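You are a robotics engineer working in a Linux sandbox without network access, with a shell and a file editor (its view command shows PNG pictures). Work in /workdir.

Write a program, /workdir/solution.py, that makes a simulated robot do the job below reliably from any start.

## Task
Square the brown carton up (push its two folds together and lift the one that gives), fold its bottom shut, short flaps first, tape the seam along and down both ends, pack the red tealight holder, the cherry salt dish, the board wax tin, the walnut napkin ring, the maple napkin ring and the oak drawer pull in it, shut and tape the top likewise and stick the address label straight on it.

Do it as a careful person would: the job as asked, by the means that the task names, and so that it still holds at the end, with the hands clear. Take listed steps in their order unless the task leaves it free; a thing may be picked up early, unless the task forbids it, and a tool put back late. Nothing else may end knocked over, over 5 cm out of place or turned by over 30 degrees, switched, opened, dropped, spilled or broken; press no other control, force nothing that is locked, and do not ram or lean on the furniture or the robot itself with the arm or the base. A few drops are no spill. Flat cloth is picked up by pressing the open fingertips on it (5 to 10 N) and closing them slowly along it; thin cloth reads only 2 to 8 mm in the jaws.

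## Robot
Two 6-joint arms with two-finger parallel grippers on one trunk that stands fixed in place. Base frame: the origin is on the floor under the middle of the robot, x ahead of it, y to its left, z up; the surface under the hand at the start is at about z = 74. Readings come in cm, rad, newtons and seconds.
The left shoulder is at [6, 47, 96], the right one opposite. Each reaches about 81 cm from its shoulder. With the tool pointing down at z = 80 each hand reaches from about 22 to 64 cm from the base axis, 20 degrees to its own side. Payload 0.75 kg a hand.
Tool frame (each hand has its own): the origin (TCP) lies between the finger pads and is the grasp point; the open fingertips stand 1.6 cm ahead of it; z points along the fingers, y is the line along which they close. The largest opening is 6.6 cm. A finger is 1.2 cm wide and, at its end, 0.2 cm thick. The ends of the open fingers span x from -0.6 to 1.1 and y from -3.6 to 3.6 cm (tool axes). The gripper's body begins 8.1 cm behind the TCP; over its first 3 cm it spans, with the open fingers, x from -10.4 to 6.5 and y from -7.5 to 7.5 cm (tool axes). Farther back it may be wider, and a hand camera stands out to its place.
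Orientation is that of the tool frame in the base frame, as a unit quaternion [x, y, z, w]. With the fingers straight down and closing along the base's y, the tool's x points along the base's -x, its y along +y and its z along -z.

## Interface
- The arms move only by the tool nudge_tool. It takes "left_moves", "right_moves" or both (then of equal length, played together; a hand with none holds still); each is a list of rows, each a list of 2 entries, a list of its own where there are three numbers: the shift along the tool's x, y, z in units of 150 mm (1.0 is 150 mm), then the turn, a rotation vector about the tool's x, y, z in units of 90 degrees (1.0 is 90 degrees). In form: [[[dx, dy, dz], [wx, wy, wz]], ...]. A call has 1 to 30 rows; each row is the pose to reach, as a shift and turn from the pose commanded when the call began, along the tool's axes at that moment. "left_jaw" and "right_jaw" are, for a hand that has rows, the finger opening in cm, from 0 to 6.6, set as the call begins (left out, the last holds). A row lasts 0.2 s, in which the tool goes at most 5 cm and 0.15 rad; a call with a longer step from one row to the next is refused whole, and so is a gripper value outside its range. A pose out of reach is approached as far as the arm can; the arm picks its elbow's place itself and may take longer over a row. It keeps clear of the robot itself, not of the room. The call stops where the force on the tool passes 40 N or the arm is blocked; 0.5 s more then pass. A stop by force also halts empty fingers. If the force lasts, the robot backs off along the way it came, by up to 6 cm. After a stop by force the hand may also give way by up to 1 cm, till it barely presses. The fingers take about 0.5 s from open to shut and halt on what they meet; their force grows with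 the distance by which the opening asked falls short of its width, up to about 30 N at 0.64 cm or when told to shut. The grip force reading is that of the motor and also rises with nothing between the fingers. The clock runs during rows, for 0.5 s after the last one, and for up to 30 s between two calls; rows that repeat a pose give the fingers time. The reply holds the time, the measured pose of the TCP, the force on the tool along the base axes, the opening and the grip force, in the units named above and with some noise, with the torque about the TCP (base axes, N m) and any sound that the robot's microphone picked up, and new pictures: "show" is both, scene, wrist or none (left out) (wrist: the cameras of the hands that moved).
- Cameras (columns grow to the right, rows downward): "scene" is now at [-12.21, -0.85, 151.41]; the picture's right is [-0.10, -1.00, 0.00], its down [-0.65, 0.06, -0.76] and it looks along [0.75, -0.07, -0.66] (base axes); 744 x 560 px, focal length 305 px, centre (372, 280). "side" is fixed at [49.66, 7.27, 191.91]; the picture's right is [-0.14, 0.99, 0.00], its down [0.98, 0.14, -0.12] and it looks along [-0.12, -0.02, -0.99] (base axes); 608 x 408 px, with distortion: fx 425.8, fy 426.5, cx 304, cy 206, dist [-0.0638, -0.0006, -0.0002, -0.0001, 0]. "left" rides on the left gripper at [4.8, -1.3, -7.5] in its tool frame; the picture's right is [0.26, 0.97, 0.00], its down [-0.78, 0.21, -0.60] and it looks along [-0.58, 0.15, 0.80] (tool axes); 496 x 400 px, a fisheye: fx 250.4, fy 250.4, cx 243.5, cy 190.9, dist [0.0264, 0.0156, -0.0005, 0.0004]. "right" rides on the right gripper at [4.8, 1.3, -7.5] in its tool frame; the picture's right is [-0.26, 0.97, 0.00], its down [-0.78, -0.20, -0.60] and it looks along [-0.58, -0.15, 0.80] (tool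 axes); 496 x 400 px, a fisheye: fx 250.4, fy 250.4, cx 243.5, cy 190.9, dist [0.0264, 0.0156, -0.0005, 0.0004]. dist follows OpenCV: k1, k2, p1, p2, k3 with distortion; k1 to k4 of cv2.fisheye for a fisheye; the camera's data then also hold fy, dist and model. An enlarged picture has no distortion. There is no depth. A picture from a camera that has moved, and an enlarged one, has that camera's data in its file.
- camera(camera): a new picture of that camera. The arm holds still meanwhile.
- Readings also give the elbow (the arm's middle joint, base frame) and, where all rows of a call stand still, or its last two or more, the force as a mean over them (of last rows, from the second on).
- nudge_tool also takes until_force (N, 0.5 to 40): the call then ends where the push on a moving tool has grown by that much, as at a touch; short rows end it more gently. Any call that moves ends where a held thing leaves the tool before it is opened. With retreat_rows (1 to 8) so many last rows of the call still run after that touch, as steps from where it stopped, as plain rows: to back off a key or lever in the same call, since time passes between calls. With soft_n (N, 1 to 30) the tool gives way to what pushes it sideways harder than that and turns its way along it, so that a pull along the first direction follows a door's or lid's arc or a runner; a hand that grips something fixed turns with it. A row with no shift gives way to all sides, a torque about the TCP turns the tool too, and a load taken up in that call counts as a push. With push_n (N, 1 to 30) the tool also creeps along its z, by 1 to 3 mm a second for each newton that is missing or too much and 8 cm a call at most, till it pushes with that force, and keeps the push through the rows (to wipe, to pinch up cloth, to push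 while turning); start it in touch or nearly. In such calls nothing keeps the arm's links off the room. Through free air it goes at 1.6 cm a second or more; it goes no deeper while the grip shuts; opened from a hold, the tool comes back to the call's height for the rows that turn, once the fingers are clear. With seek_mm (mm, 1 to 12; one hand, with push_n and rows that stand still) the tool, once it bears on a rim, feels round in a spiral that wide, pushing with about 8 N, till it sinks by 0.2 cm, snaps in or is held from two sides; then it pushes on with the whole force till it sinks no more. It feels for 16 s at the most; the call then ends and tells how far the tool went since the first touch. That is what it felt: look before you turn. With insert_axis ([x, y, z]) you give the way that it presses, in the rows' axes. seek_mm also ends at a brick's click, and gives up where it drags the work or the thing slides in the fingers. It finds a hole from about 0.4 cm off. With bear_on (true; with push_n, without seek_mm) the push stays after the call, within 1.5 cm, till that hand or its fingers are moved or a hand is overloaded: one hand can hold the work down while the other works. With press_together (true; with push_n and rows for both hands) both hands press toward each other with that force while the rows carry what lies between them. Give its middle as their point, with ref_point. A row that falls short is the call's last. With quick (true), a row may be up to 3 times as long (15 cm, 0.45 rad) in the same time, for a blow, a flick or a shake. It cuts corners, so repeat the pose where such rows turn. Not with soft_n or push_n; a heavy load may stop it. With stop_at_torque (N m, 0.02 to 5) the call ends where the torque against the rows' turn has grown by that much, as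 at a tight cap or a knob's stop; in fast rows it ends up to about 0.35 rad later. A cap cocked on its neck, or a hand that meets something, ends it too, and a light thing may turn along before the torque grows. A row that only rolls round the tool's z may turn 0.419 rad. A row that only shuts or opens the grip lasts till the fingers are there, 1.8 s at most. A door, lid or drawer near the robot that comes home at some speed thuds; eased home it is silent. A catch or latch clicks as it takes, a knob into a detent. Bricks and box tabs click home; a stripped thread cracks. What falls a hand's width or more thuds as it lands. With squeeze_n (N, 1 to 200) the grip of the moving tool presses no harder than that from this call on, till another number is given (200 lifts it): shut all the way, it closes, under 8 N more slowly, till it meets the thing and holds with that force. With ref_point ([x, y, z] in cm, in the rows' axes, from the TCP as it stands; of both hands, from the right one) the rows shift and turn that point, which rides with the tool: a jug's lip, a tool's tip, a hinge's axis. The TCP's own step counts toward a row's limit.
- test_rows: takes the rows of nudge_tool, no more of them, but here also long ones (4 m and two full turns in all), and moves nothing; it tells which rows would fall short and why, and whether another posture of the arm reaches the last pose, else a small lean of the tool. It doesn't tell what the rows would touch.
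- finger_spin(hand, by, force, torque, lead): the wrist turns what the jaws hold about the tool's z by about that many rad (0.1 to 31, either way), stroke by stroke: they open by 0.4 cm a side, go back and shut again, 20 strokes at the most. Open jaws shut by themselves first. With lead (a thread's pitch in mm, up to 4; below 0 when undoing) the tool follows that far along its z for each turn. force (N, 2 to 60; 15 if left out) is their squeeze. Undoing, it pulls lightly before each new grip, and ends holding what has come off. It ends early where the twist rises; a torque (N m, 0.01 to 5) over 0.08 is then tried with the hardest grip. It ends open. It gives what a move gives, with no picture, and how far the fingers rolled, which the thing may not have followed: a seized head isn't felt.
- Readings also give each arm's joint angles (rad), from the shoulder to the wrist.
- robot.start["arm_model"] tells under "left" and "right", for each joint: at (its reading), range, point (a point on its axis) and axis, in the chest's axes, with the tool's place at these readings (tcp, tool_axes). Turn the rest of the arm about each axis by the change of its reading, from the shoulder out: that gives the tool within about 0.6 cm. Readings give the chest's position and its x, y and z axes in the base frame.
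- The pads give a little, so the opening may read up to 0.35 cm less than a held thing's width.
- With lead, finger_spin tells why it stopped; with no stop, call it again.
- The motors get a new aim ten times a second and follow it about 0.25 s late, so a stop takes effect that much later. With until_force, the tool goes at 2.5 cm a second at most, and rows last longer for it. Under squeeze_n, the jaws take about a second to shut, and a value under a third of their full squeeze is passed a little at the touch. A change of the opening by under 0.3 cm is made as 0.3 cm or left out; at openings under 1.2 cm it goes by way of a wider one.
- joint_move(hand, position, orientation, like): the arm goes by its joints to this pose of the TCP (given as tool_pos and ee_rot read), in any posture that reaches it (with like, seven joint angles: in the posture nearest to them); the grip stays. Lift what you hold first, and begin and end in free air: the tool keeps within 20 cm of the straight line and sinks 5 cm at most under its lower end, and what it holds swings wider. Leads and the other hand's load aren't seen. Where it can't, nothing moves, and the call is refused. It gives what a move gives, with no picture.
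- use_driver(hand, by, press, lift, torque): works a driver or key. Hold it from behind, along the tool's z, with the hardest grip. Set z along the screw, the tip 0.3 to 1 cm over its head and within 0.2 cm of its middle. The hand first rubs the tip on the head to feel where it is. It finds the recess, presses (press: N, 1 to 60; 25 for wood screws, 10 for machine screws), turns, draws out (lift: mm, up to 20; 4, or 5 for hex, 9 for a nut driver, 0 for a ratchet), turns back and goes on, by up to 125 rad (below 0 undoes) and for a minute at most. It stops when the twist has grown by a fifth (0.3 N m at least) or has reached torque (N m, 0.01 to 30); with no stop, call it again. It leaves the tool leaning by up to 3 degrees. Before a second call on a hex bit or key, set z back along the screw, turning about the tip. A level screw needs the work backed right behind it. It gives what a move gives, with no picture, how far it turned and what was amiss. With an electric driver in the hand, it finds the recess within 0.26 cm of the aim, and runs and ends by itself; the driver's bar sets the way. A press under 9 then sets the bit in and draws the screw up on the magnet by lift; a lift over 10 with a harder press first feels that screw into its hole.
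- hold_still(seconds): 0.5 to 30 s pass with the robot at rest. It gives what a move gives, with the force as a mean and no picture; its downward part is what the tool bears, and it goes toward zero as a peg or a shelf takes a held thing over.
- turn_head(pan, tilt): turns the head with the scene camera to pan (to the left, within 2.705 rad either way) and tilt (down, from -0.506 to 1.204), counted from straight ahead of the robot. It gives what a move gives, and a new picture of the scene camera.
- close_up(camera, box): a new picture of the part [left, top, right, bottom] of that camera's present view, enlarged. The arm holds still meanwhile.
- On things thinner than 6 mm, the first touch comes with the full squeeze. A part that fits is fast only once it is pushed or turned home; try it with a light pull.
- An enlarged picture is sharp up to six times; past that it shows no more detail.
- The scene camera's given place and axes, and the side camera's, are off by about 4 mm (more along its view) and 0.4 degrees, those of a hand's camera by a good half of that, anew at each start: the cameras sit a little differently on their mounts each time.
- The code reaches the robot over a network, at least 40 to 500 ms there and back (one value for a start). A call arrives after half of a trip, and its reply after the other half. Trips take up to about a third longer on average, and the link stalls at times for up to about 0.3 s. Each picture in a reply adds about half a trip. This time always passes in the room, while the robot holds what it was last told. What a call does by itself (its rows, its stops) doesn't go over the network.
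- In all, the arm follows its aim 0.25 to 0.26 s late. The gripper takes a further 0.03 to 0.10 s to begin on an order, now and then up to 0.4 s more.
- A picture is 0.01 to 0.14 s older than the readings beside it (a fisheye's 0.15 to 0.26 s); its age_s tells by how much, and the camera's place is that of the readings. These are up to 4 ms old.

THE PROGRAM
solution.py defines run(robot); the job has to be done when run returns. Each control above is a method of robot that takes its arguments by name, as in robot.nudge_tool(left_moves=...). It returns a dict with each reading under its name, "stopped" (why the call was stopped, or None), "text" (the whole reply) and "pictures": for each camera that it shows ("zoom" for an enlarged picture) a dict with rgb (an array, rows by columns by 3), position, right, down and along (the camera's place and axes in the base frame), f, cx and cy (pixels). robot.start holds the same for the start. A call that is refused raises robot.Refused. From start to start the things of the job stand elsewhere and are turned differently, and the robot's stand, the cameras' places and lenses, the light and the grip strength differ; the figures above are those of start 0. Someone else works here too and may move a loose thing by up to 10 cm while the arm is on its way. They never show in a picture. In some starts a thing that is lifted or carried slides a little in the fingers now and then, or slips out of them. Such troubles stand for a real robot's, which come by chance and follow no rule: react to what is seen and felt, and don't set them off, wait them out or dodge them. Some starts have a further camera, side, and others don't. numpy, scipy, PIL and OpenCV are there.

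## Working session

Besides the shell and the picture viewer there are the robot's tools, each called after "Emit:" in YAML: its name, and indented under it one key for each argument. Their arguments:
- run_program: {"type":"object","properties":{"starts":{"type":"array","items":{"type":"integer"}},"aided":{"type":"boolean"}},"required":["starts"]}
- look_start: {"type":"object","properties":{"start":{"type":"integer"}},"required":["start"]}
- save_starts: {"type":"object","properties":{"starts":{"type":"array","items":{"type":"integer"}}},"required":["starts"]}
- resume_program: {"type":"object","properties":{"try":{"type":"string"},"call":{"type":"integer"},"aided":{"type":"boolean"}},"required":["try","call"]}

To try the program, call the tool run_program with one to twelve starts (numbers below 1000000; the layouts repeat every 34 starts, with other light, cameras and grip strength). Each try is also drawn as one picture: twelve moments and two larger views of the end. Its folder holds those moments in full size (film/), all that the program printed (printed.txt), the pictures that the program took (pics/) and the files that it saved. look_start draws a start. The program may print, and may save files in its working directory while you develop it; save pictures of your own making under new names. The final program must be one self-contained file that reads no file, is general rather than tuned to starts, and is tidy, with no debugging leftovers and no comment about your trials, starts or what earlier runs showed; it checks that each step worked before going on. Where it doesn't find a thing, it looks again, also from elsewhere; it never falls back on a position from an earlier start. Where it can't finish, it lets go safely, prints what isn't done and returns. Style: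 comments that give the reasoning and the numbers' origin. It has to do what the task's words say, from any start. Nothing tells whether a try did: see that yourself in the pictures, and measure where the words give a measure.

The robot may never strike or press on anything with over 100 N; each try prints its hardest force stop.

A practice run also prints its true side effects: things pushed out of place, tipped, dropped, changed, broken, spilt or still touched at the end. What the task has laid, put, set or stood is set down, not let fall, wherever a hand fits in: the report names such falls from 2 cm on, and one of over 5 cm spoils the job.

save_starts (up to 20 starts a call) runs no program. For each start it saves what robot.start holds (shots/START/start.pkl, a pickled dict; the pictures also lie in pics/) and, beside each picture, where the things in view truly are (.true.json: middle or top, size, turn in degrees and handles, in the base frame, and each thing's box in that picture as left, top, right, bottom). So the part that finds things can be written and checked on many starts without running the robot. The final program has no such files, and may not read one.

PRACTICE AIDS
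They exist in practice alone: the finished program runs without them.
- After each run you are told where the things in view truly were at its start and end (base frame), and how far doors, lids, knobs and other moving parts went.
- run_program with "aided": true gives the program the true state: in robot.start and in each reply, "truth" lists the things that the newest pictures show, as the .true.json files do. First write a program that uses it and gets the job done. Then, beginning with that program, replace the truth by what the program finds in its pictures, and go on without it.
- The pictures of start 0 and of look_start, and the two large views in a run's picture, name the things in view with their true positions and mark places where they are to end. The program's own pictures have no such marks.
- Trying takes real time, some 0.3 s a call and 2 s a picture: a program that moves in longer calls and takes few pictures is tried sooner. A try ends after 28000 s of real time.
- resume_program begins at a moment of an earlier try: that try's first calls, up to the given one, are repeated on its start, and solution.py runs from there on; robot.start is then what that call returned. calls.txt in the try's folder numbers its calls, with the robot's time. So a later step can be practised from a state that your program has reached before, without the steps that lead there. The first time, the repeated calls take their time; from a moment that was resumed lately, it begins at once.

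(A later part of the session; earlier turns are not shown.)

View /tmp/m.png

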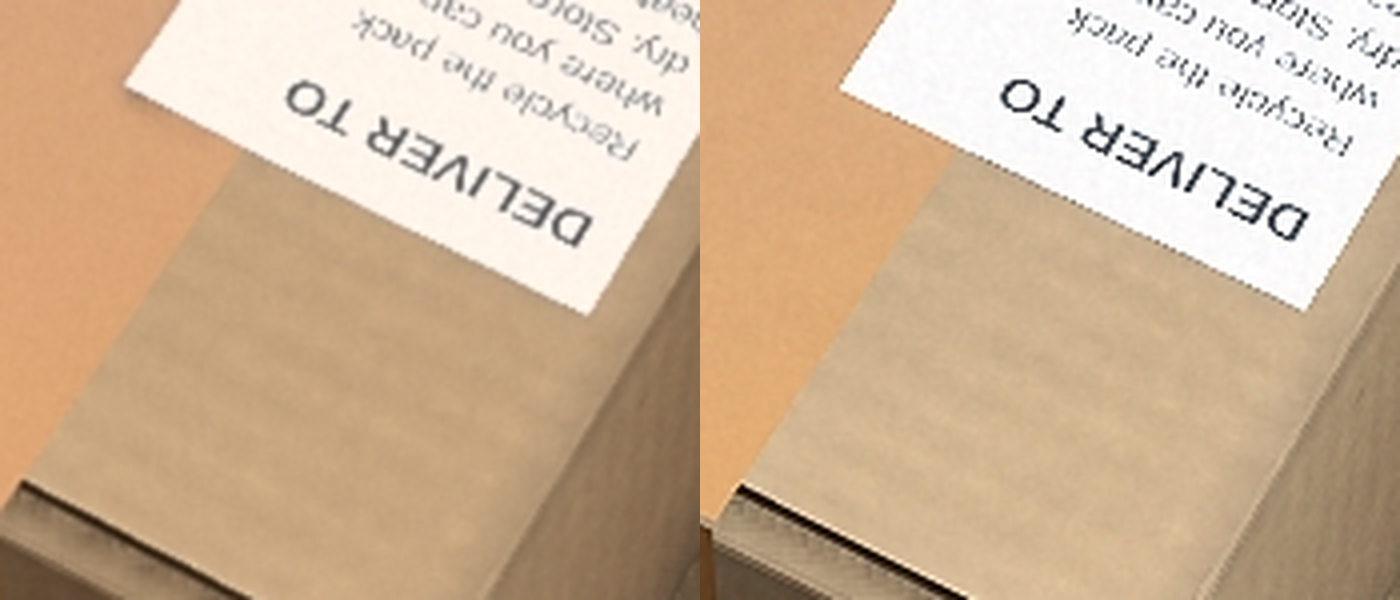

